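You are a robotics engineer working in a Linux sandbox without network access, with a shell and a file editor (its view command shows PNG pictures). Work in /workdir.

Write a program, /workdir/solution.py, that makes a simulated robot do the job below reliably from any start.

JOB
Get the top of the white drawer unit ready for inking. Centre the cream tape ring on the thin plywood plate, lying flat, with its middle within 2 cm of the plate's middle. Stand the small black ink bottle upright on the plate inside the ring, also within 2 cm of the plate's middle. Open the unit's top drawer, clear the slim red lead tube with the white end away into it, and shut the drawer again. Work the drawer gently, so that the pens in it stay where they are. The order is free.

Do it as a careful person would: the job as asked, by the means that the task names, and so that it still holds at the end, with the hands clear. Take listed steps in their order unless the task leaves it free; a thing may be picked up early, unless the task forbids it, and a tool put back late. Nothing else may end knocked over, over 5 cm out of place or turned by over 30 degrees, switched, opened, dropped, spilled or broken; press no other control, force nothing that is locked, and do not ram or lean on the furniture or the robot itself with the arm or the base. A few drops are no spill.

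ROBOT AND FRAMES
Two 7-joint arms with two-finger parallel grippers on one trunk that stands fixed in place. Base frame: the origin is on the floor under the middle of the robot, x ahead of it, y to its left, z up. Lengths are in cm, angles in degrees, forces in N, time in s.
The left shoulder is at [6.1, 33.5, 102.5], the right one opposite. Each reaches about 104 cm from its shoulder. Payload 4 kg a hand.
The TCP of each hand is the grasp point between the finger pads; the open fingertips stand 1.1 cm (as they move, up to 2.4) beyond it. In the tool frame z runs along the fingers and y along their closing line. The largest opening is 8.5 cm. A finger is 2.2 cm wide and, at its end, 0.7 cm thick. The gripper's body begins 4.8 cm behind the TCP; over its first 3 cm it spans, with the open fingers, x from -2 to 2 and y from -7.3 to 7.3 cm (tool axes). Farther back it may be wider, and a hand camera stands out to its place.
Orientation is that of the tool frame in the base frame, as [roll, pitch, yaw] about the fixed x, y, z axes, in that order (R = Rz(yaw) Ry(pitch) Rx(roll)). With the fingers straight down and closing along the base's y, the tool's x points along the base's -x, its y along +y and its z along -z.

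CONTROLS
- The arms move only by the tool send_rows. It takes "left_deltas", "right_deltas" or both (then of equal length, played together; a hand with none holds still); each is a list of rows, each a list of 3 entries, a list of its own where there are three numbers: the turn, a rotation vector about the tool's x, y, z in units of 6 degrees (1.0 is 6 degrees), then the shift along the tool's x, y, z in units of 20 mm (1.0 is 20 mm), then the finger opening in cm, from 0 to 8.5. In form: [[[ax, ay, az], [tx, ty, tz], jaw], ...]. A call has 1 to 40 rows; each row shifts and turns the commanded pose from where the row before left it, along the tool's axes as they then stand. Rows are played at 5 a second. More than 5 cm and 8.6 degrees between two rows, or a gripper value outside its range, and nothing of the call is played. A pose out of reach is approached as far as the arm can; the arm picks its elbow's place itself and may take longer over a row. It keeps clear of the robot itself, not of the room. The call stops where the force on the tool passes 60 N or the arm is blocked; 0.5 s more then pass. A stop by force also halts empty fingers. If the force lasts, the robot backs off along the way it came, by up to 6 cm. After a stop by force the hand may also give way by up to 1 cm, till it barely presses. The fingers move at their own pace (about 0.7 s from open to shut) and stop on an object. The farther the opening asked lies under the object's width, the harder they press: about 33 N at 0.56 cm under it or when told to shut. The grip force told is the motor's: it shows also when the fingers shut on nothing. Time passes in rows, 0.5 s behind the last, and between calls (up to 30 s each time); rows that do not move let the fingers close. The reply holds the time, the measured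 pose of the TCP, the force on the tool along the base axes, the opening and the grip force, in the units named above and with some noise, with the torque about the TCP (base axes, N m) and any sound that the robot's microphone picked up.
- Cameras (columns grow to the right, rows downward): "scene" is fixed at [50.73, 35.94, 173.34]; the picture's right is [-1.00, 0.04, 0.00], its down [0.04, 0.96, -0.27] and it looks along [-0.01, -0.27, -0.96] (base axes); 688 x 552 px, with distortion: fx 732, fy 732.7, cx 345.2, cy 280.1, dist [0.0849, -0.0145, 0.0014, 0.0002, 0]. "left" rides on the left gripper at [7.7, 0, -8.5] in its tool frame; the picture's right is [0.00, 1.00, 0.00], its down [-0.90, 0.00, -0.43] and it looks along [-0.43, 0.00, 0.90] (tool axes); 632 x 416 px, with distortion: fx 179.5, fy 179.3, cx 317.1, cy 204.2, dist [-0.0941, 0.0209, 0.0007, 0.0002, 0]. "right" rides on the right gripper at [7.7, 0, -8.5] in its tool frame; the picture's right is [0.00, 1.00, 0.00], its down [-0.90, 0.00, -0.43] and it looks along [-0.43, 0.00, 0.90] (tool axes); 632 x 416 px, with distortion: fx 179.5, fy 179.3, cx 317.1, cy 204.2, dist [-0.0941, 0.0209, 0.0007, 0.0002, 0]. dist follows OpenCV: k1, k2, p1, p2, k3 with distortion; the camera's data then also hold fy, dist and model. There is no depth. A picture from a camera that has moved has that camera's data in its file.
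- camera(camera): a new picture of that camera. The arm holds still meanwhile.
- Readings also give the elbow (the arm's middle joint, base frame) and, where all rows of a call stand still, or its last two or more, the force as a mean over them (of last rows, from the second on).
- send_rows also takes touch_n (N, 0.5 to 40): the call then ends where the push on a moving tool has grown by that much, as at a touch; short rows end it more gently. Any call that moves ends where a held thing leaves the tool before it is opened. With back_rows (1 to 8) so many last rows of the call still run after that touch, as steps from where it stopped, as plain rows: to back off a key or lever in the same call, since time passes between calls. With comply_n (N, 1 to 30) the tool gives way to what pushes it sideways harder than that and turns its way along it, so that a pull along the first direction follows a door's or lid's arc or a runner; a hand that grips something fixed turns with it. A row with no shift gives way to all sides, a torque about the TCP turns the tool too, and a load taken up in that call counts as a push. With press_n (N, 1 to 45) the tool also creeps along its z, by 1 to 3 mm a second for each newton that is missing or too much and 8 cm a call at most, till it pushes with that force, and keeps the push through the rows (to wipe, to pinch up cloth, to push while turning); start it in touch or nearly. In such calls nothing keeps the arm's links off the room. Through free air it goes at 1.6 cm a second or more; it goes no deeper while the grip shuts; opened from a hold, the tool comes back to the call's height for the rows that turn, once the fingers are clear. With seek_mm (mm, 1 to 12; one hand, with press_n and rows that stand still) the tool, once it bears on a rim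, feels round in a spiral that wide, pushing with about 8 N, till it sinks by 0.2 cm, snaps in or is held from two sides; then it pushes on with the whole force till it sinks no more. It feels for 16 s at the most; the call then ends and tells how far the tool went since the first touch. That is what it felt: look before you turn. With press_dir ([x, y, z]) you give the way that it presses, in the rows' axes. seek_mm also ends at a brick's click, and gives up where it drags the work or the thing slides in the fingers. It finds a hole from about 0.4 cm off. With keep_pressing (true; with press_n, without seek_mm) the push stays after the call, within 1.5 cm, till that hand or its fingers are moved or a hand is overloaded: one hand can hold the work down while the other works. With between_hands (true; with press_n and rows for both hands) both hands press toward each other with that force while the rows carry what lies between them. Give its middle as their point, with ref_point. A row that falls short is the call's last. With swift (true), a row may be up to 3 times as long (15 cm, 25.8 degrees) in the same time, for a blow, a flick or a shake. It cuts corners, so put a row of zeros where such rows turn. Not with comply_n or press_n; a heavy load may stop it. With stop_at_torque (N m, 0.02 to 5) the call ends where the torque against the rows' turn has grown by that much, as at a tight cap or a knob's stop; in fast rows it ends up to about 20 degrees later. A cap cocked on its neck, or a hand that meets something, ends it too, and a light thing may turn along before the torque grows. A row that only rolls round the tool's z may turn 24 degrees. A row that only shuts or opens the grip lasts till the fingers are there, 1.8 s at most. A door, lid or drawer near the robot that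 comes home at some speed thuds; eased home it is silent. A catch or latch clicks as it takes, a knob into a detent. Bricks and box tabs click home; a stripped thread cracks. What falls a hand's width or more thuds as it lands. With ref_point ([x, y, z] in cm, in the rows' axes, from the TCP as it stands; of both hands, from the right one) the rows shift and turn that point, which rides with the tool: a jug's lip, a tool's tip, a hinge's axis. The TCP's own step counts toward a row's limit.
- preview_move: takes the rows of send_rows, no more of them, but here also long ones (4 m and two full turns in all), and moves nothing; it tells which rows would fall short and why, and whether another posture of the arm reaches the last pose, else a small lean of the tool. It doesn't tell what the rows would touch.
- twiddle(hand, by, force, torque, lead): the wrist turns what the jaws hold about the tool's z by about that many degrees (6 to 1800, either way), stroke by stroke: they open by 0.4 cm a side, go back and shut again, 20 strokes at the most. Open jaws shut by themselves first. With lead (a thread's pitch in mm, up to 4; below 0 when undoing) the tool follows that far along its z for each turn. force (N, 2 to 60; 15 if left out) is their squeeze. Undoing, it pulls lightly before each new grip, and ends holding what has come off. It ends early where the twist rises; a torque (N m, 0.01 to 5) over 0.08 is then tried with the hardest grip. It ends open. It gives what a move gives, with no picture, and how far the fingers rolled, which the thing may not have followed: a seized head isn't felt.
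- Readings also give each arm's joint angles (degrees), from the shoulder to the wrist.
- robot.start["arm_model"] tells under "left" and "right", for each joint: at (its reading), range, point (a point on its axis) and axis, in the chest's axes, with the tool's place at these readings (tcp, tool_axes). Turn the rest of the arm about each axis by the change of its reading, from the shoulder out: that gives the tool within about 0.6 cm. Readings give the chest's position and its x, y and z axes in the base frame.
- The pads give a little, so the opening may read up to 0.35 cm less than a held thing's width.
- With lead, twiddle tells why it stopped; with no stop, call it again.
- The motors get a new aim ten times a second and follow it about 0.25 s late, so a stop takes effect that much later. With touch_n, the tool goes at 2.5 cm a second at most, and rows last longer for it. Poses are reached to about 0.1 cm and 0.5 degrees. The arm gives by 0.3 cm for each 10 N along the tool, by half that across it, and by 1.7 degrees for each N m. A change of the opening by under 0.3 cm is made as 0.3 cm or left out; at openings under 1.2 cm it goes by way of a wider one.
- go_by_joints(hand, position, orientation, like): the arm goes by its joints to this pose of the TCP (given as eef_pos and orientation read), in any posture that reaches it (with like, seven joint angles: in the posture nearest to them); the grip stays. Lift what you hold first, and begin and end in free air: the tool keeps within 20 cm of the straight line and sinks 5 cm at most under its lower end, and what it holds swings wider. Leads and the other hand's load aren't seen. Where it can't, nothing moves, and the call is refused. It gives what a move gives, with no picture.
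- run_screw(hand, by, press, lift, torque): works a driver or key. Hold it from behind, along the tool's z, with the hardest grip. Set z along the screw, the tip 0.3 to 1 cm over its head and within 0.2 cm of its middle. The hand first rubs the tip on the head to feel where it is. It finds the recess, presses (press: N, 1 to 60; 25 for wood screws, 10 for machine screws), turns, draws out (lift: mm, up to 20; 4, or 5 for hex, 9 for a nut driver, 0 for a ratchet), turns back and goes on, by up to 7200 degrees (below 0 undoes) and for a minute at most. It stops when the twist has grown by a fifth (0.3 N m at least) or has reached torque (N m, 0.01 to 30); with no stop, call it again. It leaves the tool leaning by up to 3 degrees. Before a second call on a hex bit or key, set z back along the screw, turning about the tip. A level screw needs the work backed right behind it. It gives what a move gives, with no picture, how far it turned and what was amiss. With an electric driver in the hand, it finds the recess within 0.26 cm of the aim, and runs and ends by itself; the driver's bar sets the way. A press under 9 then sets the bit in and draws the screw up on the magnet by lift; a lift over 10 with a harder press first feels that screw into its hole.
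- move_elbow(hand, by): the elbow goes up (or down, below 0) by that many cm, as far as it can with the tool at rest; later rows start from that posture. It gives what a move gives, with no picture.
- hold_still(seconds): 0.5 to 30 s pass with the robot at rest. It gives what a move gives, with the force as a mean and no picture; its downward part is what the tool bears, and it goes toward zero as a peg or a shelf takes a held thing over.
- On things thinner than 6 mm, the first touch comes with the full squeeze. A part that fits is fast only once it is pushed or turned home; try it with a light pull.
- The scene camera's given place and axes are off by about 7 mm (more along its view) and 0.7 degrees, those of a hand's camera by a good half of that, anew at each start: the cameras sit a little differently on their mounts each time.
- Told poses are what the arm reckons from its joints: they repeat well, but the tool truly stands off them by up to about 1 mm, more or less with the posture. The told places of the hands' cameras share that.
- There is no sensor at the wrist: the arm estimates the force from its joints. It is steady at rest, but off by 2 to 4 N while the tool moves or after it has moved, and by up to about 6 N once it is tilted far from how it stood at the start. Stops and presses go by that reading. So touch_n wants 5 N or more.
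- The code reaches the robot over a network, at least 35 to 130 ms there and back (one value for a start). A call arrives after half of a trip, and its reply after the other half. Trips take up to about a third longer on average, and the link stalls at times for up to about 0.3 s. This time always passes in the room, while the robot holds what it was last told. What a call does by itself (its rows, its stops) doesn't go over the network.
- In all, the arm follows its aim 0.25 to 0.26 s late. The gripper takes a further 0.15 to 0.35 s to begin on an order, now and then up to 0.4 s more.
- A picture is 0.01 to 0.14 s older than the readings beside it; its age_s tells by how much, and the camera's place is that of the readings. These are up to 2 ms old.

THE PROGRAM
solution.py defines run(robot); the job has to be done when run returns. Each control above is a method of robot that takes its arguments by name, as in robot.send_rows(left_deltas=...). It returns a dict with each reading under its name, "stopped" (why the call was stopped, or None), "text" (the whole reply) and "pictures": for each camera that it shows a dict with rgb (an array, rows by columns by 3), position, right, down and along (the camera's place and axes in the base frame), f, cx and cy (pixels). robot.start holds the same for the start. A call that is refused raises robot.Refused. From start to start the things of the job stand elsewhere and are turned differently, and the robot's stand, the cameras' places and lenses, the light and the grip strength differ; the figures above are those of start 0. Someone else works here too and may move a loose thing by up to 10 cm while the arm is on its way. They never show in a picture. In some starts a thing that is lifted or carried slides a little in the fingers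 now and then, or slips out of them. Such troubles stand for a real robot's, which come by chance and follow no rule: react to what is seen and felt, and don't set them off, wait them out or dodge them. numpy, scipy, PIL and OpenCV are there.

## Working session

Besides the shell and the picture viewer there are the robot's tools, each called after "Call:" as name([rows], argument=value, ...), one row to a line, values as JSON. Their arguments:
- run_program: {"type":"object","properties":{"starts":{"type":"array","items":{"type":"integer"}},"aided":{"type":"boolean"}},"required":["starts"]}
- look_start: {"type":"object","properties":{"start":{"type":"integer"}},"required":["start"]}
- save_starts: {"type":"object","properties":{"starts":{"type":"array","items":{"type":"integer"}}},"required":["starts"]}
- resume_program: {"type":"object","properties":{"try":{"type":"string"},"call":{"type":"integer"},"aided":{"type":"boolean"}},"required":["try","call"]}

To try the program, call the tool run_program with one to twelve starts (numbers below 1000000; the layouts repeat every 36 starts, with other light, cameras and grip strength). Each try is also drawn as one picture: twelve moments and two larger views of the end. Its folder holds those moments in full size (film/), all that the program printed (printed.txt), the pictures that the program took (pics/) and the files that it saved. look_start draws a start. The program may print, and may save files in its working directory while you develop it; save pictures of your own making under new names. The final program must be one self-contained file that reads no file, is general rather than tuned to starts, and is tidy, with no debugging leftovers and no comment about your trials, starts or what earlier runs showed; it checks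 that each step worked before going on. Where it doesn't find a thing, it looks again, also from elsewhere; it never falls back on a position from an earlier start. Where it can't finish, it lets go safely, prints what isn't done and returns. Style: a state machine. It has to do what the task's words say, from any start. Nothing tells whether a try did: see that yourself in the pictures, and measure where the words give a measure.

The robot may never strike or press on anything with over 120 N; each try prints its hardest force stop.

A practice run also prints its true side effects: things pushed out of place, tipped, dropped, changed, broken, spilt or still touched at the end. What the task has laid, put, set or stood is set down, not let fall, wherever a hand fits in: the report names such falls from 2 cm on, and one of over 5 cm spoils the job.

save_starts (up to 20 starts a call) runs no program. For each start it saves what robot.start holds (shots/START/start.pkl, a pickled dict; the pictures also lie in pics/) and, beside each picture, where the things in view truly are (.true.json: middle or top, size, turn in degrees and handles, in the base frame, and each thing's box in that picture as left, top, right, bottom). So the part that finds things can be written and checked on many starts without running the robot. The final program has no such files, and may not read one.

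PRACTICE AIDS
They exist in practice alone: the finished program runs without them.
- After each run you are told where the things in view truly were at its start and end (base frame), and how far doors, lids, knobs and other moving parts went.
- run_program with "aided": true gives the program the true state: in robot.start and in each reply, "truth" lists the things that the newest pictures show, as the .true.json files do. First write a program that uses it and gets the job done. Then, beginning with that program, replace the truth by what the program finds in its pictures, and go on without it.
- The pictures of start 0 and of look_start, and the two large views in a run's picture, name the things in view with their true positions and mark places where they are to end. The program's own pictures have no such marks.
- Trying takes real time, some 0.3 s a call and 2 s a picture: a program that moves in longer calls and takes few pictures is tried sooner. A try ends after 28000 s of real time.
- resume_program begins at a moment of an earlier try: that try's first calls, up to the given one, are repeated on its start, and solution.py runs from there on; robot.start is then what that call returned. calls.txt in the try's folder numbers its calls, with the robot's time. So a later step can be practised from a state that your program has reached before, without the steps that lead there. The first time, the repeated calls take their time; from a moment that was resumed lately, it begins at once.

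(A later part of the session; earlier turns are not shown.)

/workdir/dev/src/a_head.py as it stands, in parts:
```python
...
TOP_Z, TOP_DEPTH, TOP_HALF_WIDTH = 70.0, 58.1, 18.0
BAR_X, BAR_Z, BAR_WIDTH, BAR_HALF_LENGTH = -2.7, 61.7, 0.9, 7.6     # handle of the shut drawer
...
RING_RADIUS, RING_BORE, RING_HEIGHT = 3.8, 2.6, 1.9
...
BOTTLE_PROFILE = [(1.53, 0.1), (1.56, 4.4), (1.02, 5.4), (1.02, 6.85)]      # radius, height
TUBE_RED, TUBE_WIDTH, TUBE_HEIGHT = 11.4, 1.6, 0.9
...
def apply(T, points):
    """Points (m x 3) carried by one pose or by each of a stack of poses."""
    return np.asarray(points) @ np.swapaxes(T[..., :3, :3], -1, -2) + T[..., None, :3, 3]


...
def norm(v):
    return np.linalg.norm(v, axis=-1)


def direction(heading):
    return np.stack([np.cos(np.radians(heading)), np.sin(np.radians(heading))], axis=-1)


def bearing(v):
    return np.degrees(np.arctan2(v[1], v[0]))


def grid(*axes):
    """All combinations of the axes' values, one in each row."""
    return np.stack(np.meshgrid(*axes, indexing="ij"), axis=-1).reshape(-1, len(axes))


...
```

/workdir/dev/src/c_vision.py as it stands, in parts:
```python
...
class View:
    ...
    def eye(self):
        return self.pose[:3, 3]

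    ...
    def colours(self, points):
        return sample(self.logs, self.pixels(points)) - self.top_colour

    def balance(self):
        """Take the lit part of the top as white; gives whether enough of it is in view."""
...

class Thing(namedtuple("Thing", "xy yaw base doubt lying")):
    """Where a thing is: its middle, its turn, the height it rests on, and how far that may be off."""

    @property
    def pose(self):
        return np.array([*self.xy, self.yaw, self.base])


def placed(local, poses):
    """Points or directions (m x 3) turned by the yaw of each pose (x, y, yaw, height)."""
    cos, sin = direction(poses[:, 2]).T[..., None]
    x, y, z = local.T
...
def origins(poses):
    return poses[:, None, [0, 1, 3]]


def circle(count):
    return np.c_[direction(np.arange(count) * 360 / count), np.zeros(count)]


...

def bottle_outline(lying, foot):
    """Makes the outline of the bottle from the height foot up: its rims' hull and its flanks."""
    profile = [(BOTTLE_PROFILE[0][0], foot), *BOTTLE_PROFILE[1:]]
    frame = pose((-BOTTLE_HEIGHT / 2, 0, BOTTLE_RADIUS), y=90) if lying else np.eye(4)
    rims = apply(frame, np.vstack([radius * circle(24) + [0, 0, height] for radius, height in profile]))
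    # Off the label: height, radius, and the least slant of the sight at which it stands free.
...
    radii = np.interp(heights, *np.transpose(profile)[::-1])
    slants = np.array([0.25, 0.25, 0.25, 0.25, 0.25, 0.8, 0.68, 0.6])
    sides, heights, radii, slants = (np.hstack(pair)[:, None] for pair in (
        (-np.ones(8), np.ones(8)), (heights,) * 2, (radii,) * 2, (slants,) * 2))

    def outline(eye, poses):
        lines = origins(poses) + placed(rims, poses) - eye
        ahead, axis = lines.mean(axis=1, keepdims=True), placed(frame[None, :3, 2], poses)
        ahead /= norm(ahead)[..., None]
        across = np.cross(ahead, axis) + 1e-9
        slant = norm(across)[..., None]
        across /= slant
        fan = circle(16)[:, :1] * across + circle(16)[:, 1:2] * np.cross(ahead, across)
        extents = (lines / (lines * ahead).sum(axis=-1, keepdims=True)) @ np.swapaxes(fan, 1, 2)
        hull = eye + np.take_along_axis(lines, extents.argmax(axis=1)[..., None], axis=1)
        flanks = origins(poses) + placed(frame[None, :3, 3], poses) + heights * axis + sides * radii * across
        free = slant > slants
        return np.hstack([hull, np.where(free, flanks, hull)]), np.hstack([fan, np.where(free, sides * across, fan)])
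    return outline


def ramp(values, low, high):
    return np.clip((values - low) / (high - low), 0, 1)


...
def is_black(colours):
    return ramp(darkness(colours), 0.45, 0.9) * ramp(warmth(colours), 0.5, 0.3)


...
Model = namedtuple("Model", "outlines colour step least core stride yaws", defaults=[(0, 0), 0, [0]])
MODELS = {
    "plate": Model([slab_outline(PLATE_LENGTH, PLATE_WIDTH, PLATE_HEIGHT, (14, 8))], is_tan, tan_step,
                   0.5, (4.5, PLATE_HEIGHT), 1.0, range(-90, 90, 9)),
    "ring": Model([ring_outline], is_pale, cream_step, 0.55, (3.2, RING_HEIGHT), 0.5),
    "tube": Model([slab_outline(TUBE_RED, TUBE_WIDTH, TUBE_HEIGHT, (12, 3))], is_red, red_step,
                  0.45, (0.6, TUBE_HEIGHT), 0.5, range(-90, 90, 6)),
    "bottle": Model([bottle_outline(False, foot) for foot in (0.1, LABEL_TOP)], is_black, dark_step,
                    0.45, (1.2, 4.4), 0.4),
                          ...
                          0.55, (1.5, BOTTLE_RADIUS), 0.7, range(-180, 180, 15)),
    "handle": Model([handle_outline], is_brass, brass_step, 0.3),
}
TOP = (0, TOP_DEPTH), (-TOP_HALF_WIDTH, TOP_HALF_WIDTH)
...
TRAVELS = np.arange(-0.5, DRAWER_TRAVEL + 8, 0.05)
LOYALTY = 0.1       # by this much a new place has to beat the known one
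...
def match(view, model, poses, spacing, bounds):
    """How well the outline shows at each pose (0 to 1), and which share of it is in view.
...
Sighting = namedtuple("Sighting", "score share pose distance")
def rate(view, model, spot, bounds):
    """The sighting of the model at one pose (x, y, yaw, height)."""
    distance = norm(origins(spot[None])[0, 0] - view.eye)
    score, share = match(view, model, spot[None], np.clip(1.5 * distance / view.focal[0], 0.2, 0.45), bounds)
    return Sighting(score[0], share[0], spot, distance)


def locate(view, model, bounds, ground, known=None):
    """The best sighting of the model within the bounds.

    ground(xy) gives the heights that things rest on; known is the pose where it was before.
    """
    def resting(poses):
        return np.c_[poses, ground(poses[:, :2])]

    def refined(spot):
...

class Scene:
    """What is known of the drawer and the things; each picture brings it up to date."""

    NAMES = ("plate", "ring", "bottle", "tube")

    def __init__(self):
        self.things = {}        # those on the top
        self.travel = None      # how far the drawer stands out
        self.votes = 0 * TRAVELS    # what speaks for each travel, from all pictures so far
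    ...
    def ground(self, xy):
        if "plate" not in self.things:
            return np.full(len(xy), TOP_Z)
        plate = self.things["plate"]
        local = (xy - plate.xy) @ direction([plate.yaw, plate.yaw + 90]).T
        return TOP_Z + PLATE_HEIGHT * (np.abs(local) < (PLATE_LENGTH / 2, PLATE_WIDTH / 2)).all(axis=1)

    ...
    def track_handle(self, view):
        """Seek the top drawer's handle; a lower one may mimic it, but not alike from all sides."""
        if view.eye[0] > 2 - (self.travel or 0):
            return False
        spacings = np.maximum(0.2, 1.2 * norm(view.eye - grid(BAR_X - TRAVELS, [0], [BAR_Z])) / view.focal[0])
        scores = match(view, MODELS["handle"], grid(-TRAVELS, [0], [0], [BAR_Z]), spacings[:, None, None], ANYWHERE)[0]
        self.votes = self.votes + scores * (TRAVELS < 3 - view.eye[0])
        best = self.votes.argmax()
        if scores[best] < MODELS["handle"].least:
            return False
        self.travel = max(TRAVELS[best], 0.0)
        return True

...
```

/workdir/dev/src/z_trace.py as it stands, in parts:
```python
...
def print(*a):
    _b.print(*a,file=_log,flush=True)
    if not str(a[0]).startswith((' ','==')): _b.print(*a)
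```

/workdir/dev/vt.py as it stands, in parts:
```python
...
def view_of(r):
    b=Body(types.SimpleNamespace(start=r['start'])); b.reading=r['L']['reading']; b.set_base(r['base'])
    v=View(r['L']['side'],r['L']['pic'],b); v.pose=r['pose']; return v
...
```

```bash
cd /workdir; for s in 9 1 20; do echo "##### $s"; sed -n '/== STAND_BOTTLE/,$p' runs/011_start$s/log.txt | grep -v " hop " | sed -E 's/tu\*?\([^)]*\) e[0-9.]+//; s/ tr [0-9.]+ [H-] (\([0-9.]+\))?//; s/ cpu ?[0-9.]+//' | cut -c1-190 | head -$([ $s = 9 ] && echo 90 || echo 32); done
```

```text
##### 9
== STAND_BOTTLE
  plan right [0, 42, False] cost 2.2 q [-3, 66, -55, 87, 109, 37, -77]
  look 7 r [6, -10, 93]  pl(27.2,4.9) e0.09 bo(12.2,-12.0) e0.07  ri(27.5,4.9) e0.08 | pl 1.01/1.0 ri 1.06/1.0 bo 1.01/1.0 tu 0.72/0.4
    t44 r 2  [5.61, -9.67, 81.54] F [0.7, 0.6, 1.8] gap 6.99 0.0  
    t45 r 3  [8.46, -10.69, 78.17] F [0.4, 0.1, 1.4] gap 6.99 0.1  
  look 8 r [9, -11, 89]  pl(27.2,4.9) e0.09 bo(12.2,-12.1) e0.04  ri(27.5,4.9) e0.08 | pl 0.99/1.0 ri 1.06/1.0 bo 1.03/1.0 tu 0.53/0.3
    t47 r 1  [8.75, -10.88, 77.85] F [0.8, -0.2, 1.2] gap 6.99 0.1  
    t50 r 8 {'touch_n': 9} [11.19, -11.79, 74.77] F [-0.8, 0.4, 1.5] gap 6.99 0.2  
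    t51 r 2  [11.21, -11.78, 74.83] F [-0.8, 0.3, 1.6] gap 3.17 36.3  
    t53 r 4  [11.2, -11.76, 78.38] F [-0.1, -0.4, 0.9] gap 3.17 36.1  
  tip at 2.3
    t58 r 21  [24.96, 3.35, 78.23] F [0.6, -1.8, 0.3] gap 3.17 36.2  
    t59 r 2  [24.98, 3.32, 78.28] F [0.6, -1.7, 0.8] gap 8.53 0.1  
STAND_BOTTLE: test: let go
== RECOVER
    t66 r 11 {'touch_n': 15} [20.33, 4.0, 83.51] F [0.0, -1.7, 0.7] gap 8.53 0.1  
  look 9 r [21, 4, 95]  pl(27.2,4.9) e0.09  ri(27.5,4.9) e0.19 bo(29.1,6.5) e1.07!! | pl 0.99/0.9 ri 0.94/1.0 bo 0.51/1.0 tu 0.34/0.2
== SURVEY
  plan right [0, 55] cost 1.7 q [-26, 70, -68, 129, 156, 45, -99]
  look 10 r [-12, 0, 96]  pl(27.2,4.9) e0.09  ri(27.5,4.9) e0.19 bo(29.1,6.5) e1.07!! | pl 0.92/1.0 ri 0.90/1.0 bo 0.55/1.0 tu 1.09/1.0
== STAND_BOTTLE
  plan right [0, 48, False] cost 2.8 q [15, 84, -73, 62, 115, 43, -56]
  look 11 r [21, 7, 92]  pl(27.2,4.9) e0.09  ri(27.5,4.9) e0.19 bo(29.2,6.4) e1.03!! | pl 0.99/0.9 ri 0.90/1.0 bo 0.62/1.0 tu 0.10/0.0
    t80 r 2  [21.39, 7.28, 81.2] F [0.8, -1.3, 2.1] gap 7.05 0.1  
    t81 r 3  [24.75, 6.84, 78.1] F [-0.1, -1.1, 2.7] gap 7.05 0.0  
  look 12 r [24, 7, 89]  pl(27.2,4.9) e0.09  ri(27.7,4.9) e0.08 bo*(29.2,6.4) e1.03!! | pl 0.86/0.6 ri 0.91/0.8 bo 0.64/1.0 tu 0.10/0.0
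    t83 r 1  [25.18, 6.76, 77.85] F [0.1, -1.0, 1.4] gap 7.05 0.0  
    t85 r 8 {'touch_n': 9} [28.12, 6.58, 75.19] F [1.4, -1.1, 1.4] gap 7.05 0.2  
    t87 r 2  [28.12, 6.57, 75.21] F [1.7, -1.5, 2.8] gap 3.28 34.0  
    t89 r 4  [28.07, 6.49, 78.24] F [0.0, -1.4, 0.4] gap 3.28 33.8  
    t90 r 3  [26.58, 4.94, 78.2] F [0.2, -1.4, 1.0] gap 3.28 34.0  
  look 13 moved? False ri 0.38/0.3
    t93 r 14 {'touch_n': 6} [26.62, 4.99, 77.11] F [2.3, -1.8, 3.7] gap 3.28 33.9 stopped in row 8 (right hand): the force on the tool changed by as much as  
    t95 r 10 {'touch_n': 6} [26.67, 5.01, 77.01] F [1.7, -1.4, 4.1] gap 3.25 33.5 stopped in row 6 (right hand): the force on the tool changed by as much as  
STAND_BOTTLE: the bottle does not come down
== RECOVER
    t96 r 2 {'touch_n': 12} [26.46, 5.1, 78.19] F [0.3, -1.5, 0.7] gap 3.25 33.5  
    t97 r 3 {'touch_n': 12} [28.1, 6.5, 78.23] F [0.7, -0.3, 1.0] gap 3.25 33.1  
    t101 r 14 {'touch_n': 6} [28.16, 6.47, 75.21] F [-0.2, -1.8, 5.0] gap 3.25 33.1  
    t103 r 2  [28.14, 6.46, 75.22] F [0.7, -1.7, 1.5] gap 5.12 0.0  
    t106 r 11 {'touch_n': 15} [22.92, 6.97, 79.63] F [1.2, -1.2, 2.0] gap 5.12 0.0  
  look 14 r [22, 7, 91]  pl(27.2,4.9) e0.09  ri(27.0,6.2) e0.04 bo(29.0,6.7) e1.07!! | pl 0.77/0.5 ri 0.79/0.7 bo 0.55/1.0 tu 0.10/0.0
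== SURVEY
  plan right [0, 45] cost 2.0 q [-24, 60, -78, 116, 112, 39, -68]
    t113 r 2  [-7.27, -0.04, 90.35] F [1.2, -1.5, 0.5] gap 8.53 0.1  
  look 15 r [-7, 0, 101]  pl(27.2,4.9) e0.09  ri(27.0,6.2) e0.04 bo(27.8,6.4) e0.21 | pl 0.94/1.0 ri 0.98/1.0 bo 0.76/1.0 tu 1.10/1.0
== STAND_BOTTLE
  plan right [0, 42, False] cost 3.3 q [17, 82, -74, 57, 103, 47, -45]
  look 16 r [21, 7, 93]  pl(27.2,4.9) e0.09  ri(27.0,6.2) e0.05 bo(29.0,6.6) e1.01!! | pl 0.97/0.9 ri 0.93/1.0 bo 0.57/1.0 tu 0.19/0.2
    t120 r 2  [20.72, 7.04, 81.94] F [0.2, -0.3, 1.6] gap 6.99 0.0  
    t121 r 4  [24.94, 7.02, 78.59] F [0.3, -2.0, -0.5] gap 6.99 0.0  
  look 17 r [26, 7, 90]  pl(27.2,4.9) e0.09  ri(27.0,6.2) e0.02 bo(29.5,6.8) e1.53!! | pl 0.89/0.6 ri 0.93/0.9 bo 0.64/1.0 tu 0.10/0.0
    t123 r 1  [25.76, 7.17, 78.18] F [0.8, -1.4, 1.9] gap 6.99 0.0  
    t126 r 8 {'touch_n': 9} [28.41, 6.84, 75.19] F [-0.1, -1.4, 1.0] gap 6.99 0.2  
    t127 r 2  [28.43, 6.71, 75.3] F [0.4, -1.9, 1.7] gap 3.2 29.6  
    t129 r 4  [28.45, 6.93, 78.36] F [1.2, -1.1, 0.8] gap 3.2 29.1  
    t130 r 3  [26.01, 6.29, 78.31] F [0.2, -1.7, 2.2] gap 3.2 29.4  
  look 18 moved? False ri 0.37/0.3
    t133 r 14 {'touch_n': 6} [25.97, 6.25, 77.11] F [0.9, -1.4, 3.0] gap 3.2 36.2 stopped in row 9 (right hand): the force on the tool changed by as much as  
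    t135 r 9 {'touch_n': 6} [26.02, 6.24, 76.99] F [1.0, -2.2, 2.8] gap 3.17 36.2 stopped in row 5 (right hand): the force on the tool changed by as much as  
STAND_BOTTLE: the bottle does not come down
== RECOVER
    t136 r 2 {'touch_n': 12} [25.9, 6.38, 78.34] F [0.5, -1.8, 0.3] gap 3.17 36.2  
    t138 r 3 {'touch_n': 12} [28.34, 6.89, 78.3] F [0.8, -1.6, -0.2] gap 3.17 36.6  
    t142 r 14 {'touch_n': 6} [28.57, 6.82, 75.33] F [0.6, -1.9, 2.8] gap 3.17 35.7 stopped in row 14 (right hand): the force on the tool changed by as much as 
    t143 r 2 {'touch_n': 6} [28.46, 6.84, 75.3] F [1.8, -1.4, 4.8] gap 3.17 36.1  
    t145 r 2  [28.46, 6.84, 75.3] F [1.1, -1.9, 1.4] gap 5.12 0.1  
    t148 r 11 {'touch_n': 15} [23.73, 7.29, 80.06] F [0.1, -0.5, 1.6] gap 5.12 0.0  
  look 19 r [24, 7, 91]  pl(27.2,4.9) e0.09  ri(26.8,6.6) e0.03 bo(28.5,7.0) e0.72!! | pl 0.98/0.7 ri 0.88/0.7 bo 0.53/1.0 tu 0.10/0.0
== SURVEY
  plan right [15, 55] cost 4.6 q [-38, 71, -66, 108, 96, 7, -19]
    t155 r 2  [-9.11, -8.91, 84.61] F [0.9, -2.8, 1.3] gap 8.53 0.0  
  look 20 r [-11, -9, 96]  pl(27.2,4.9) e0.09  ri(26.8,6.6) e0.03 bo*(28.5,7.0) e0.72!! | pl 0.83/1.0 ri 0.92/1.0 bo 0.50/1.0 tu 1.09/1.0
  plan right [30, 18] cost 6.9 q [6, 70, -64, 40, 48, 75, 35]
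  look 21 r [10, -4, 98]  pl(27.2,4.9) e0.09  ri(26.8,6.6) e0.03 bo(28.5,7.0) e0.72!! | pl 0.90/0.8 ri 0.96/1.0 bo 0.47/0.7 tu 1.10/1.0
== STAND_BOTTLE
  plan right [0, 42, False] cost 3.3 q [22, 73, -50, 55, 81, 35, -43]
  look 22 r [22, 7, 93]  pl(27.2,4.9) e0.09  ri(26.8,6.6) e0.03 bo(29.0,7.2) e1.24!! | pl 0.96/0.9 ri 0.92/1.0 bo 0.61/1.0 tu 0.18/0.1
    t171 r 2  [21.51, 7.57, 81.97] F [1.2, -1.0, 1.5] gap 7.05 0.1  
    t172 r 3  [24.97, 7.6, 78.5] F [-0.3, -1.0, 2.0] gap 7.05 0.2  
  look 23 r [26, 8, 90]  pl(27.2,4.9) e0.09  ri(26.8,6.6) e0.03 bo(29.3,6.9) e1.46!! | pl 0.85/0.6 ri 0.94/0.9 bo 0.69/1.0 tu 0.10/0.0
    t174 r 1  [25.58, 7.19, 78.31] F [-0.1, -1.7, 1.5] gap 7.05 0.0  
    t177 r 9 {'touch_n': 9} [28.23, 7.02, 75.22] F [0.0, -0.4, 2.3] gap 7.05 0.0  
    t178 r 2  [28.2, 7.01, 75.18] F [-0.1, -0.7, 2.2] gap 3.25 33.2  
    t180 r 4  [28.28, 7.13, 78.4] F [-0.6, 0.6, -0.1] gap 3.25 32.9  
    t184 r 21  [18.95, -10.7, 78.24] F [1.1, -1.3, 1.2] gap 3.25 32.9  
    t188 r 15 {'touch_n': 6} [19.15, -10.77, 74.77] F [0.8, 1.0, 3.7] gap 3.25 33.0  
    t190 r 2  [19.08, -10.74, 74.54] F [1.2, 0.1, 1.7] gap 6.99 0.1  
    t192 r 10  [13.32, -8.9, 81.61] F [0.4, -0.2, 1.6] gap 6.99 0.0  
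  look 24 r [14, -9, 93]  pl(27.2,4.9) e0.09  ri(26.8,6.6) e0.03 bo(18.9,-11.1,-5) e0.22 | pl 0.91/1.0 ri 1.05/1.0 boL 0.87/1.0 tu 0.10/0.0
##### 1
== STAND_BOTTLE
  plan left [0, 0, False] cost 0.6 q [-14, 41, 36, 97, -29, 52, 26]
  look 7 l [17, -18, 93]  pl(27.3,5.0) e0.14 bo(12.2,-12.0) e0.13  ri(27.2,5.1) e0.21 | pl 0.91/0.8 ri 1.04/1.0 bo 0.97/1.0 tu 0.90/1.0
    t42 l 2  [12.27, -11.91, 83.67] F [-1.0, 0.1, -1.3] gap 7.03 0.0  
    t44 l 3  [12.17, -11.99, 79.27] F [1.3, -0.8, 0.1] gap 7.03 0.1  
  look 8 l [17, -19, 88]  pl(27.3,5.0) e0.14 bo(12.2,-11.9) e0.16 !! ri(27.2,5.1) e0.21 | pl 0.93/0.7 ri 1.02/0.9 bo 0.94/1.0 tu 0.99/0.8
    t45 l 1  [12.26, -11.85, 78.73] F [-0.1, -0.3, -0.7] gap 7.03 0.2  
    t48 l 9 {'touch_n': 9} [12.19, -11.95, 74.64] F [-0.6, 0.3, -1.5] gap 7.03 0.1  
    t50 l 2  [12.19, -11.95, 74.68] F [-0.6, 0.3, -1.4] gap 3.15 19.0  
    t51 l 4  [12.19, -11.99, 78.2] F [1.0, -0.5, -3.0] gap 3.15 19.6  
  tip at 4.4
    t55 l 19  [24.25, 1.85, 78.28] F [2.0, -0.5, 1.4] gap 2.35 3.6  
    t57 l 2  [24.29, 1.86, 78.26] F [0.1, 0.3, -1.5] gap 8.53 0.0  
STAND_BOTTLE: test: let go
== RECOVER
    t64 l 11 {'touch_n': 15} [24.2, 1.84, 85.29] F [1.5, 0.4, -0.5] gap 8.53 0.0  
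  look 9 l [31, -2, 95]  pl(27.9,7.0) e0.13 !! ri(27.8,7.2) e0.22 bo(23.1,0.6) e0.06 | pl 0.88/1.0 ri 0.86/1.0 bo 0.55/1.0 tu 0.75/0.5
== SURVEY
  plan right [0, 55] cost 1.1 q [38, 64, -42, 85, -5, -6, 51]
  look 10 r [-13, 1, 96]  pl(27.9,7.0) e0.13 !! ri(27.8,7.2) e0.22 bo(23.1,0.6) e0.06 | pl 0.84/1.0 ri 0.96/1.0 bo 0.96/1.0 tu 1.09/1.0
== STAND_BOTTLE
  plan left [0, 0, False] cost 1.2 q [-33, 40, 37, 98, -30, 52, 27]
  look 11 l [30, -4, 93]  pl(27.8,7.2) e0.25 !! ri(27.8,7.1) e0.18 bo(23.1,0.6) e0.07 | pl 0.86/0.9 ri 0.99/1.0 bo 0.71/1.0 tu 0.74/0.5
    t71 l 2  [23.09, 0.51, 83.76] F [1.9, 1.1, -0.8] gap 6.99 0.1  
    t72 l 3  [23.05, 0.65, 79.15] F [1.2, -1.1, -0.9] gap 6.99 0.0  
  look 12 l [30, -4, 88]  pl(27.8,7.1) e0.14 !! ri(27.7,7.1) e0.25 bo(23.1,0.6) e0.09 | pl 0.92/0.8 ri 1.07/0.8 bo 0.61/1.0 tu 0.60/0.4
    t73 l 1  [23.11, 0.63, 78.71] F [-1.5, -0.2, -0.4] gap 6.99 0.1  
    t76 l 8 {'touch_n': 9} [23.02, 0.48, 74.72] F [2.1, -1.5, -0.8] gap 6.99 0.1  
    t77 l 2  [23.02, 0.52, 74.72] F [0.0, 0.7, -0.8] gap 3.15 17.9  
    t78 l 4  [23.04, 0.49, 78.26] F [-0.2, 0.1, -2.7] gap 3.15 18.1  
    t81 l 9  [27.69, 7.12, 78.17] F [2.6, -1.3, -1.2] gap 3.15 18.4  
  look 13 moved? False ri 0.68/0.6
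##### 20
== STAND_BOTTLE
  plan right [0, 34, False] cost 1.9 q [30, 45, -1, 95, 0, 6, 1]
  look 7 r [8, -11, 93]  pl(27.2,4.9) e0.13 bo(12.3,-12.0) e0.06  ri(27.5,4.9) e0.10 | pl 1.02/1.0 ri 1.07/1.0 bo 1.02/1.0 tu 0.81/0.5
    t43 r 2  [6.43, -10.76, 82.41] F [1.6, 1.1, -2.4] gap 7.04 0.1  
    t44 r 3  [8.9, -11.23, 78.59] F [0.1, -0.6, -0.4] gap 7.04 0.0  
  look 8 r [10, -12, 90]  pl(27.2,4.9) e0.13 bo(12.2,-12.1) e0.11  ri(27.5,4.9) e0.10 | pl 0.99/1.0 ri 1.07/1.0 bo 1.01/1.0 tu 0.58/0.3
    t46 r 1  [9.15, -11.31, 78.25] F [-0.3, -0.9, 0.3] gap 7.04 0.0  
    t49 r 9 {'touch_n': 9} [11.33, -11.9, 74.93] F [0.9, 0.4, 0.1] gap 7.04 0.1  
    t50 r 2  [11.31, -11.91, 74.91] F [1.0, 0.4, 0.2] gap 3.13 29.8  
    t52 r 4  [11.34, -11.83, 78.44] F [0.4, 0.5, -2.5] gap 3.13 30.2  
  tip at 2.3
    t55 r 21  [21.75, -0.41, 78.4] F [0.4, 0.0, 0.8] gap 2.21 0.6 stopped in row 15 (right hand): the held thing left the tool; the commanded 
STAND_BOTTLE: the right hand was stopped: stopped in row 15 (right hand): the held thing left the tool; the commanded pose is now the measured one
== RECOVER
    t57 r 2  [21.75, -0.41, 78.39] F [0.1, 0.3, 0.9] gap 5.07 0.0  
    t60 r 11 {'touch_n': 15} [17.89, -0.06, 84.24] F [1.1, -0.5, -1.8] gap 5.07 0.0  
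  look 9 r [19, 0, 95]  pl(27.3,5.6) e0.07  ri(27.5,5.6) e0.10 bo(21.3,-1.2) e0.11 | pl 0.95/0.9 ri 1.06/1.0 bo 0.86/1.0 tu 0.10/0.0
== SURVEY
  plan right [15, 55] cost 2.4 q [-19, 49, -33, 129, 46, -31, 14]
    t69 r 2  [-9.09, -8.9, 84.59] F [2.7, 0.6, -2.6] gap 8.47 0.0  
  look 10 r [-11, -9, 95]  pl(27.3,5.6) e0.07  ri(27.5,5.6) e0.10 bo(21.3,-1.2) e0.11 | pl 0.76/1.0 ri 1.02/1.0 bo 1.04/1.0 tu 1.09/1.0
== STAND_BOTTLE
  plan right [0, 34, False] cost 2.3 q [32, 53, -15, 78, 35, 18, -27]
  look 11 r [17, -1, 93]  pl(27.3,5.6) e0.10  ri(27.6,5.5) e0.05 bo(21.4,-1.2) e0.02 | pl 1.00/1.0 ri 1.09/1.0 bo 0.98/1.0 tu 0.67/0.4
    t75 r 2  [15.37, -0.84, 82.39] F [2.0, -1.7, -1.2] gap 7.0 0.1  
    t76 r 3  [17.99, -0.9, 78.61] F [1.5, -0.3, 0.8] gap 7.0 0.0  
  look 12 r [20, -1, 90]  pl(27.4,5.6) e0.02  ri(27.6,5.6) e0.04 bo(21.4,-1.2) e0.07 | pl 1.01/0.9 ri 1.09/1.0 bo 1.01/1.0 tu 0.10/0.0
    t78 r 1  [18.16, -1.01, 78.23] F [0.5, 0.6, -1.7] gap 7.0 0.1  
    t80 r 9 {'touch_n': 9} [20.51, -1.06, 74.96] F [1.1, -1.4, 0.2] gap 7.0 0.0  
    t82 r 2  [20.5, -1.14, 74.94] F [2.3, -0.1, 0.0] gap 3.16 33.3  
    t84 r 4  [20.44, -1.14, 78.49] F [1.0, 1.2, -2.1] gap 3.16 33.3  
    t86 r 10  [26.7, 5.61, 78.34] F [2.4, -0.8, -1.1] gap 3.16 33.3  
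```

View /workdir/runs/011_start9/film.png

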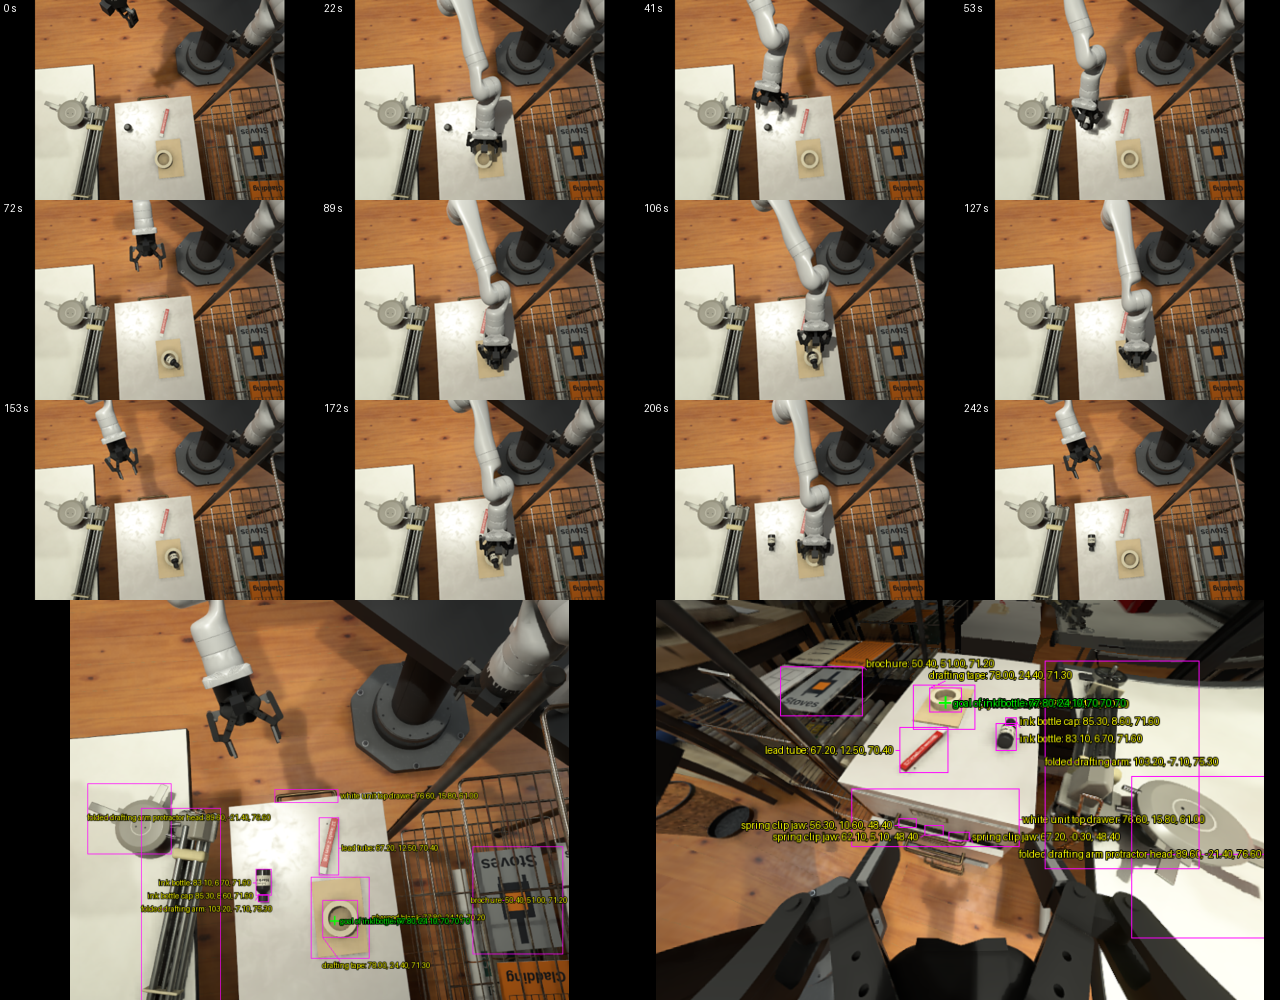

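```bash
cd /workdir/dev; cp -r src src_v1; python mkviews.py 011; python - <<'E'
p='src/c_vision.py'; s=open(p).read()

s=s.replace('''class Thing(namedtuple("Thing", "xy yaw base doubt lying")):
    """Where a thing is: its middle, its turn, the height it rests on, and how far that may be off."""

    @property
    def pose(self):
        return np.array([*self.xy, self.yaw, self.base])


def placed(local, poses):
    """Points or directions (m x 3) turned by the yaw of each pose (x, y, yaw, height)."""
''','''class Thing(namedtuple("Thing", "x y yaw base lean doubt")):
    """A thing's middle, its turn, the height it rests on, its lean, and how far its place may be off."""

    @property
    def xy(self):
        return np.array(self[:2])

    @property
    def pose(self):
        return np.array(self[:5])


def placed(local, poses):
    """Points or directions (m x 3) turned by the yaw of each pose (x, y, yaw, base, lean)."""
''')
a=s.index('def bottle_outline'); b=s.index('def ramp(')
s=s[:a]+'''def bottle_frames(poses):
    """The bottle's frame for each pose: at its foot, with z along it; it leans toward the yaw."""
    T = np.tile(np.eye(4), (len(poses), 1, 1))
    T[:, :3, :3] = Rotation.from_euler("ZY", poses[:, [2, 4]], degrees=True).as_matrix()
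    cos, sin = direction(np.abs(poses[:, 4])).T
    T[:, :2, 3] = poses[:, :2] - BOTTLE_HEIGHT / 2 * T[:, :2, 2]
    T[:, 2, 3] = poses[:, 3] + np.maximum(BOTTLE_RADIUS * sin, CAP_RADIUS * sin - BOTTLE_HEIGHT * cos)
    return T


def bottle_outline(foot):
    """Makes the outline of the bottle from the height foot up: its rims' hull and its flanks."""
    profile = [(BOTTLE_PROFILE[0][0], foot), *BOTTLE_PROFILE]
    rims = np.vstack([radius * circle(24) + [0, 0, height] for radius, height in profile])
    # Off the label: height, radius, and the least slant of the sight at which it stands free.
    heights = np.array([foot + 0.3, 3.8, 4.0, 4.2, 4.4, 5.8, 6.2, 6.6])
    radii = np.interp(heights, *np.transpose(profile)[::-1])
    slants = np.array([0.25, 0.25, 0.25, 0.25, 0.25, 0.8, 0.68, 0.6])
    sides, heights, radii, slants = (np.hstack(pair)[:, None] for pair in (
        (-np.ones(8), np.ones(8)), (heights,) * 2, (radii,) * 2, (slants,) * 2))

    def outline(eye, poses):
        frames = bottle_frames(poses)
        lines = apply(frames, rims) - eye
        ahead, axis = lines.mean(axis=1, keepdims=True), frames[:, None, :3, 2]
        ahead /= norm(ahead)[..., None]
        across = np.cross(ahead, axis) + 1e-9
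        slant = norm(across)[..., None]
        across /= slant
        fan = circle(16)[:, :1] * across + circle(16)[:, 1:2] * np.cross(ahead, across)
        extents = fan @ np.swapaxes(lines / (lines @ np.swapaxes(ahead, 1, 2)), 1, 2)
        hull = eye + np.take_along_axis(lines, extents.argmax(axis=2)[..., None], axis=1)
        flanks = frames[:, None, :3, 3] + heights * axis + sides * radii * across
        free = slant > slants
        return np.hstack([hull, np.where(free, flanks, hull)]), np.hstack([fan, np.where(free, sides * across, fan)])
    return outline


'''+s[b:]
a=s.index('    "bottle": Model('); b=s.index('    "handle": Model(')
s=s[:a]+'''    "bottle": Model([bottle_outline(0.1), bottle_outline(LABEL_TOP)], is_black, dark_step, 0.45, (1.2, 4.4), 0.4),
'''+s[b:]
s=s.replace('''"""The sighting of the model at one pose (x, y, yaw, height)."""''','''"""The sighting of the model at one pose."""''')
a=s.index('def locate('); b=s.index('class Scene')
s=s[:a]+'''def joint_scores(views, model, poses, spacing, bounds):
    """The poses' mean scores in the views, with the outline probed no finer than a pixel allows."""
    def scores(view, part):
        pixel = norm(origins(part)[0, 0] - view.eye) / view.focal[0]
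        return match(view, model, part, max(spacing, 0.8 * pixel), bounds)[0]

    return np.concatenate([np.mean([scores(view, part) for view in views], axis=0)
                           for part in np.array_split(poses, len(poses) // 2000 + 1)])


def climb(views, model, spot, strides, bounds, settle=np.asarray):
    """The best pose near the spot, by ever shorter strides; settle puts poses on the ground."""
    steps = grid(*[np.unique([-stride, 0, stride]) for stride in strides])
    for scale in 0.6 * 0.75 ** np.arange(11):
        near = settle(spot + scale * steps)
        spot = near[joint_scores(views, model, near, scale * strides[0], bounds).argmax()]
    return spot


def locate(view, model, bounds, ground, known=None):
    """The best sighting of the model, upright, within the bounds.

    ground(xy) gives the heights that things rest on; known is the pose where it was before.
    """
    def resting(poses):
        return np.c_[poses[:, :3], ground(poses[:, :2]), np.zeros(len(poses))]

    def refined(spot):
        strides = model.stride, model.stride, 0.8 * np.ptp(model.yaws[:2]), 0, 0
        return rate(view, model, climb([view], model, spot, strides, bounds, resting), bounds)

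    sightings = [Sighting(0.0, 0.0, np.zeros(5), np.inf)]
    if known is not None:
        again = refined(known)
        sightings.append(again._replace(score=again.score + LOYALTY))
    spots = grid(*(np.arange(low + 0.5, high, model.stride) for low, high in bounds))
    probes = np.c_[spots, ground(spots) + model.core[1]][:, None] + model.core[0] * circle(8)
    spots = spots[(model.colour(view.colours(probes)) > 0.5).sum(axis=1) >= 2]
    if len(spots):
        poses = resting(np.c_[np.repeat(spots, len(model.yaws), axis=0), np.tile(model.yaws, len(spots))])
        scores = joint_scores([view], model, poses, 0.8 * model.stride, bounds)
        for _ in range(5):
            best = poses[scores.argmax()]
            scores = np.where(norm(poses[:, :2] - best[:2]) < 0.9, -1, scores)
            sightings.append(refined(best))
    return max(sightings, key=lambda sighting: sighting.score)


def fit_bottle(views, known=None):
    """The bottle's score and pose, however it leans. It takes views from different sides."""
    model, seeds = MODELS["bottle"], [known]
    if known is None:
        # The black shoulder, 5 cm from the foot, is where all lines of sight meet black.
        points = grid(np.arange(1, TOP_DEPTH, 0.5), np.arange(-17, 17.1, 0.5), TOP_Z + np.arange(1.5, 7.6))
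        ball = 0.8 * np.vstack([np.eye(3), -np.eye(3)])
        black = sum(np.nan_to_num(is_black(view.colours(points[:, None] + ball))).mean(axis=1) for view in views)
        shoulder = points[black > black.max() - 0.1]
        poses = grid(*[(-0.6, 0, 0.6)] * 2, range(0, 360, 20), TOP_Z + np.array([0.2, 2.1]), range(0, 111, 22))
        poses[:, :2] += np.median(shoulder, axis=0)[:2] - 1.5 * bottle_frames(poses)[:, :2, 2]
        scores = joint_scores(views, model, poses, 0.5, TOP)
        by_lean = [np.flatnonzero(poses[:, 4] == lean) for lean in np.unique(poses[:, 4])]
        seeds = poses[sorted((group[scores[group].argmax()] for group in by_lean), key=lambda i: -scores[i])[:3]]
    fits = np.array([climb(views, model, seed, (0.6, 0.6, 15, 0.6, 15), TOP) for seed in seeds])
    scores = joint_scores(views, model, fits, 0.2, TOP)
    return scores.max(), fits[scores.argmax()]


'''+s[b:]
s=s.replace("grid(-TRAVELS, [0], [0], [BAR_Z])","grid(-TRAVELS, [0], [0], [BAR_Z], [0])")
open(p,'w').write(s)
p='src/a_head.py'; s=open(p).read()
s=s.replace('''BOTTLE_RADIUS, BOTTLE_HEIGHT, LABEL_TOP = 1.6, 7.0, 3.6
BOTTLE_PROFILE = [(1.53, 0.1), (1.56, 4.4), (1.02, 5.4), (1.02, 6.85)]      # radius, height''','''BOTTLE_RADIUS, BOTTLE_HEIGHT, CAP_RADIUS, LABEL_TOP = 1.6, 7.0, 1.02, 3.6
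BOTTLE_PROFILE = [(1.55, 4.4), (CAP_RADIUS, 5.4), (CAP_RADIUS, 6.85)]       # radius, height''')
open(p,'w').write(s)
E
cat > tf.py <<'E'
"""joint bottle fit on sets of views"""
from vt import *
def one(a):
    f,ids=a; RR={int(r['id'].split('/')[1]):r for r in pickle.load(open(f'/tmp/views_{f}.pkl','rb'))}
    V=[view_of(RR[i]) for i in ids]
    for v in V:
        if not v.balance(): v.top_colour=np.full(3,np.nanpercentile(v.white,92))
    t0=time.process_time(); sc,p=fit_bottle(V)
    tr=[t for t in RR[ids[-1]]['L']['truth'] if t['name']=='ink bottle cap']; T=RR[ids[-1]]['T'].get('bottle')
    cap=apply(RR[ids[-1]]['base'],[tr[0]['centre']])[0] if tr else None
    return f'{f} {ids} sc {sc:.2f} fit {p.round(1)} true {T.round(1)} trueyaw {bearing(cap[:2]-T[:2]) if tr else 0:.0f} cpu {time.process_time()-t0:.1f} eyes {[v.eye.round().astype(int).tolist() for v in V]}'
if __name__=='__main__':
    from multiprocessing import Pool
    A=[('011_start9',(9,10)),('011_start9',(9,10,11)),('011_start9',(14,15)),('011_start9',(19,20,21)),('011_start9',(20,21)),('011_start9',(24,25)),('011_start9',(29,30)),('011_start0',(9,10)),('011_start0',(10,11,12)),('011_start1',(9,10)),('011_start20',(9,10)),
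       ('010_start37',(20,21)),('010_start47',(19,20)),('010_start47',(36,37)),('010_start42',(19,20)),('010_start66',(20,21)),('010_start56',(18,19)),('010_start43',(17,18)),('010_start55',(1,2))]
    for x in Pool(2).imap(one,A): print(x,flush=True)
E
python tf.py
```

```text
011_start9 (9, 10) sc 0.58 fit [ 57.2   2.   81.1  70.5 105.6] true [ 28.6   5.6 -65.   69.7  60. ] trueyaw 47 cpu 1.0 eyes [[21, 4, 95], [-12, 0, 96]]
011_start9 (9, 10, 11) sc 0.53 fit [57.   2.  98.3 71.3 96.2] true [ 28.6   5.6 -65.   69.7  60. ] trueyaw 47 cpu 1.5 eyes [[21, 4, 95], [-12, 0, 96], [21, 7, 92]]
011_start9 (14, 15) sc 0.58 fit [55.4  2.9 97.4 72.  97.5] true [ 28.    6.3 -83.   70.2  60. ] trueyaw 9 cpu 1.0 eyes [[22, 7, 91], [-7, 0, 101]]
011_start9 (19, 20, 21) sc 0.26 fit [ 26.3 -18.1 158.8  70.6  36. ] true [ 27.8   6.8 -81.   70.2  60. ] trueyaw 9 cpu 1.5 eyes [[24, 7, 91], [-11, -9, 96], [10, -4, 98]]
011_start9 (20, 21) sc 0.33 fit [ 17.8  17.  207.1  72.2  52.3] true [ 27.8   6.8 -81.   70.2  60. ] trueyaw 9 cpu 1.0 eyes [[-11, -9, 96], [10, -4, 98]]
011_start9 (24, 25) sc 0.61 fit [ 53.5   4.6 287.3  72.1 112.1] true [ 18.7 -11.1 -95.   69.6  90. ] trueyaw -4 cpu 1.0 eyes [[14, -9, 93], [21, 7, 90]]
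011_start9 (29, 30) sc 0.49 fit [ 55.5   6.3 286.8  71.  106. ] true [ 18.7 -11.1 -95.   69.6  90. ] trueyaw -4 cpu 1.0 eyes [[17, 6, 95], [-12, 0, 96]]
011_start0 (9, 10) sc 0.43 fit [ 54.7   1.  179.5  70.5  44. ] true [ 25.8   3.3 -81.   72.3   0. ] trueyaw 0 cpu 1.0 eyes [[22, 3, 96], [-12, -10, 96]]
011_start0 (10, 11, 12) sc 0.45 fit [ 54.9   1.8 178.3  70.4  44. ] true [ 25.8   3.3 -81.   72.3   0. ] trueyaw 0 cpu 1.5 eyes [[-12, -10, 96], [25, 4, 94], [25, 4, 94]]
011_start1 (9, 10) sc 0.54 fit [23.9  0.6  2.3 70.3 67. ] true [ 23.1   0.5 -88.1  70.    0. ] trueyaw 0 cpu 0.9 eyes [[31, -2, 95], [-13, 1, 96]]
011_start20 (9, 10) sc 0.44 fit [ 54.8   2.3 157.2  70.3  49.9] true [ 21.4  -1.2 -73.9  70.    0. ] trueyaw 0 cpu 1.0 eyes [[19, 0, 95], [-11, -9, 95]]
010_start37 (20, 21) sc 0.43 fit [ 40.4  17.1 172.1  71.3 108.4] true [ 27.3   5.1 -64.   70.4   0. ] trueyaw 0 cpu 1.0 eyes [[34, 1, 93], [-12, -10, 96]]
010_start47 (19, 20) sc 0.37 fit [ 54.3   9.8 244.8  71.9  97.9] true [ 27.5   4.8 -71.1  70.4   0. ] trueyaw 0 cpu 0.9 eyes [[29, 3, 94], [-13, 0, 95]]
010_start47 (36, 37) sc 0.44 fit [ 55.1   3.1 154.7  70.5  47.1] true [ 27.5   4.8 -71.1  70.4   0. ] trueyaw 0 cpu 1.0 eyes [[-13, 0, 95], [18, 3, 100]]
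010_start42 (19, 20) sc 0.31 fit [ 38.1  16.6 316.   70.6  63.2] true [ 27.3   5.1 -69.9  70.4   0. ] trueyaw 0 cpu 0.9 eyes [[34, 0, 93], [-11, -10, 96]]
010_start66 (20, 21) sc 0.40 fit [ 54.8   1.8 139.2  70.6  50.6] true [ 27.2   4.9 -80.   70.4   0. ] trueyaw 0 cpu 1.0 eyes [[23, 5, 94], [-12, 10, 96]]
010_start56 (18, 19) sc 0.41 fit [ 55.6   6.4 156.3  70.5  48.4] true [ 27.3   4.9 -70.   70.4   0. ] trueyaw 0 cpu 1.0 eyes [[29, 2, 94], [-13, 0, 96]]
010_start43 (17, 18) sc 0.46 fit [ 52.2   0.2 293.5  72.2 106.9] true [ 12.7 -11.9 -95.1  70.    0. ] trueyaw 0 cpu 1.0 eyes [[7, -11, 95], [-11, -9, 96]]
010_start55 (1, 2) sc 0.84 fit [ 12.2 -11.9  39.3  69.9   1.3] true [ 12.2 -12.  -90.2  70.    0. ] trueyaw 0 cpu 0.9 eyes [[-11, -9, 95], [12, -6, 98]]
```

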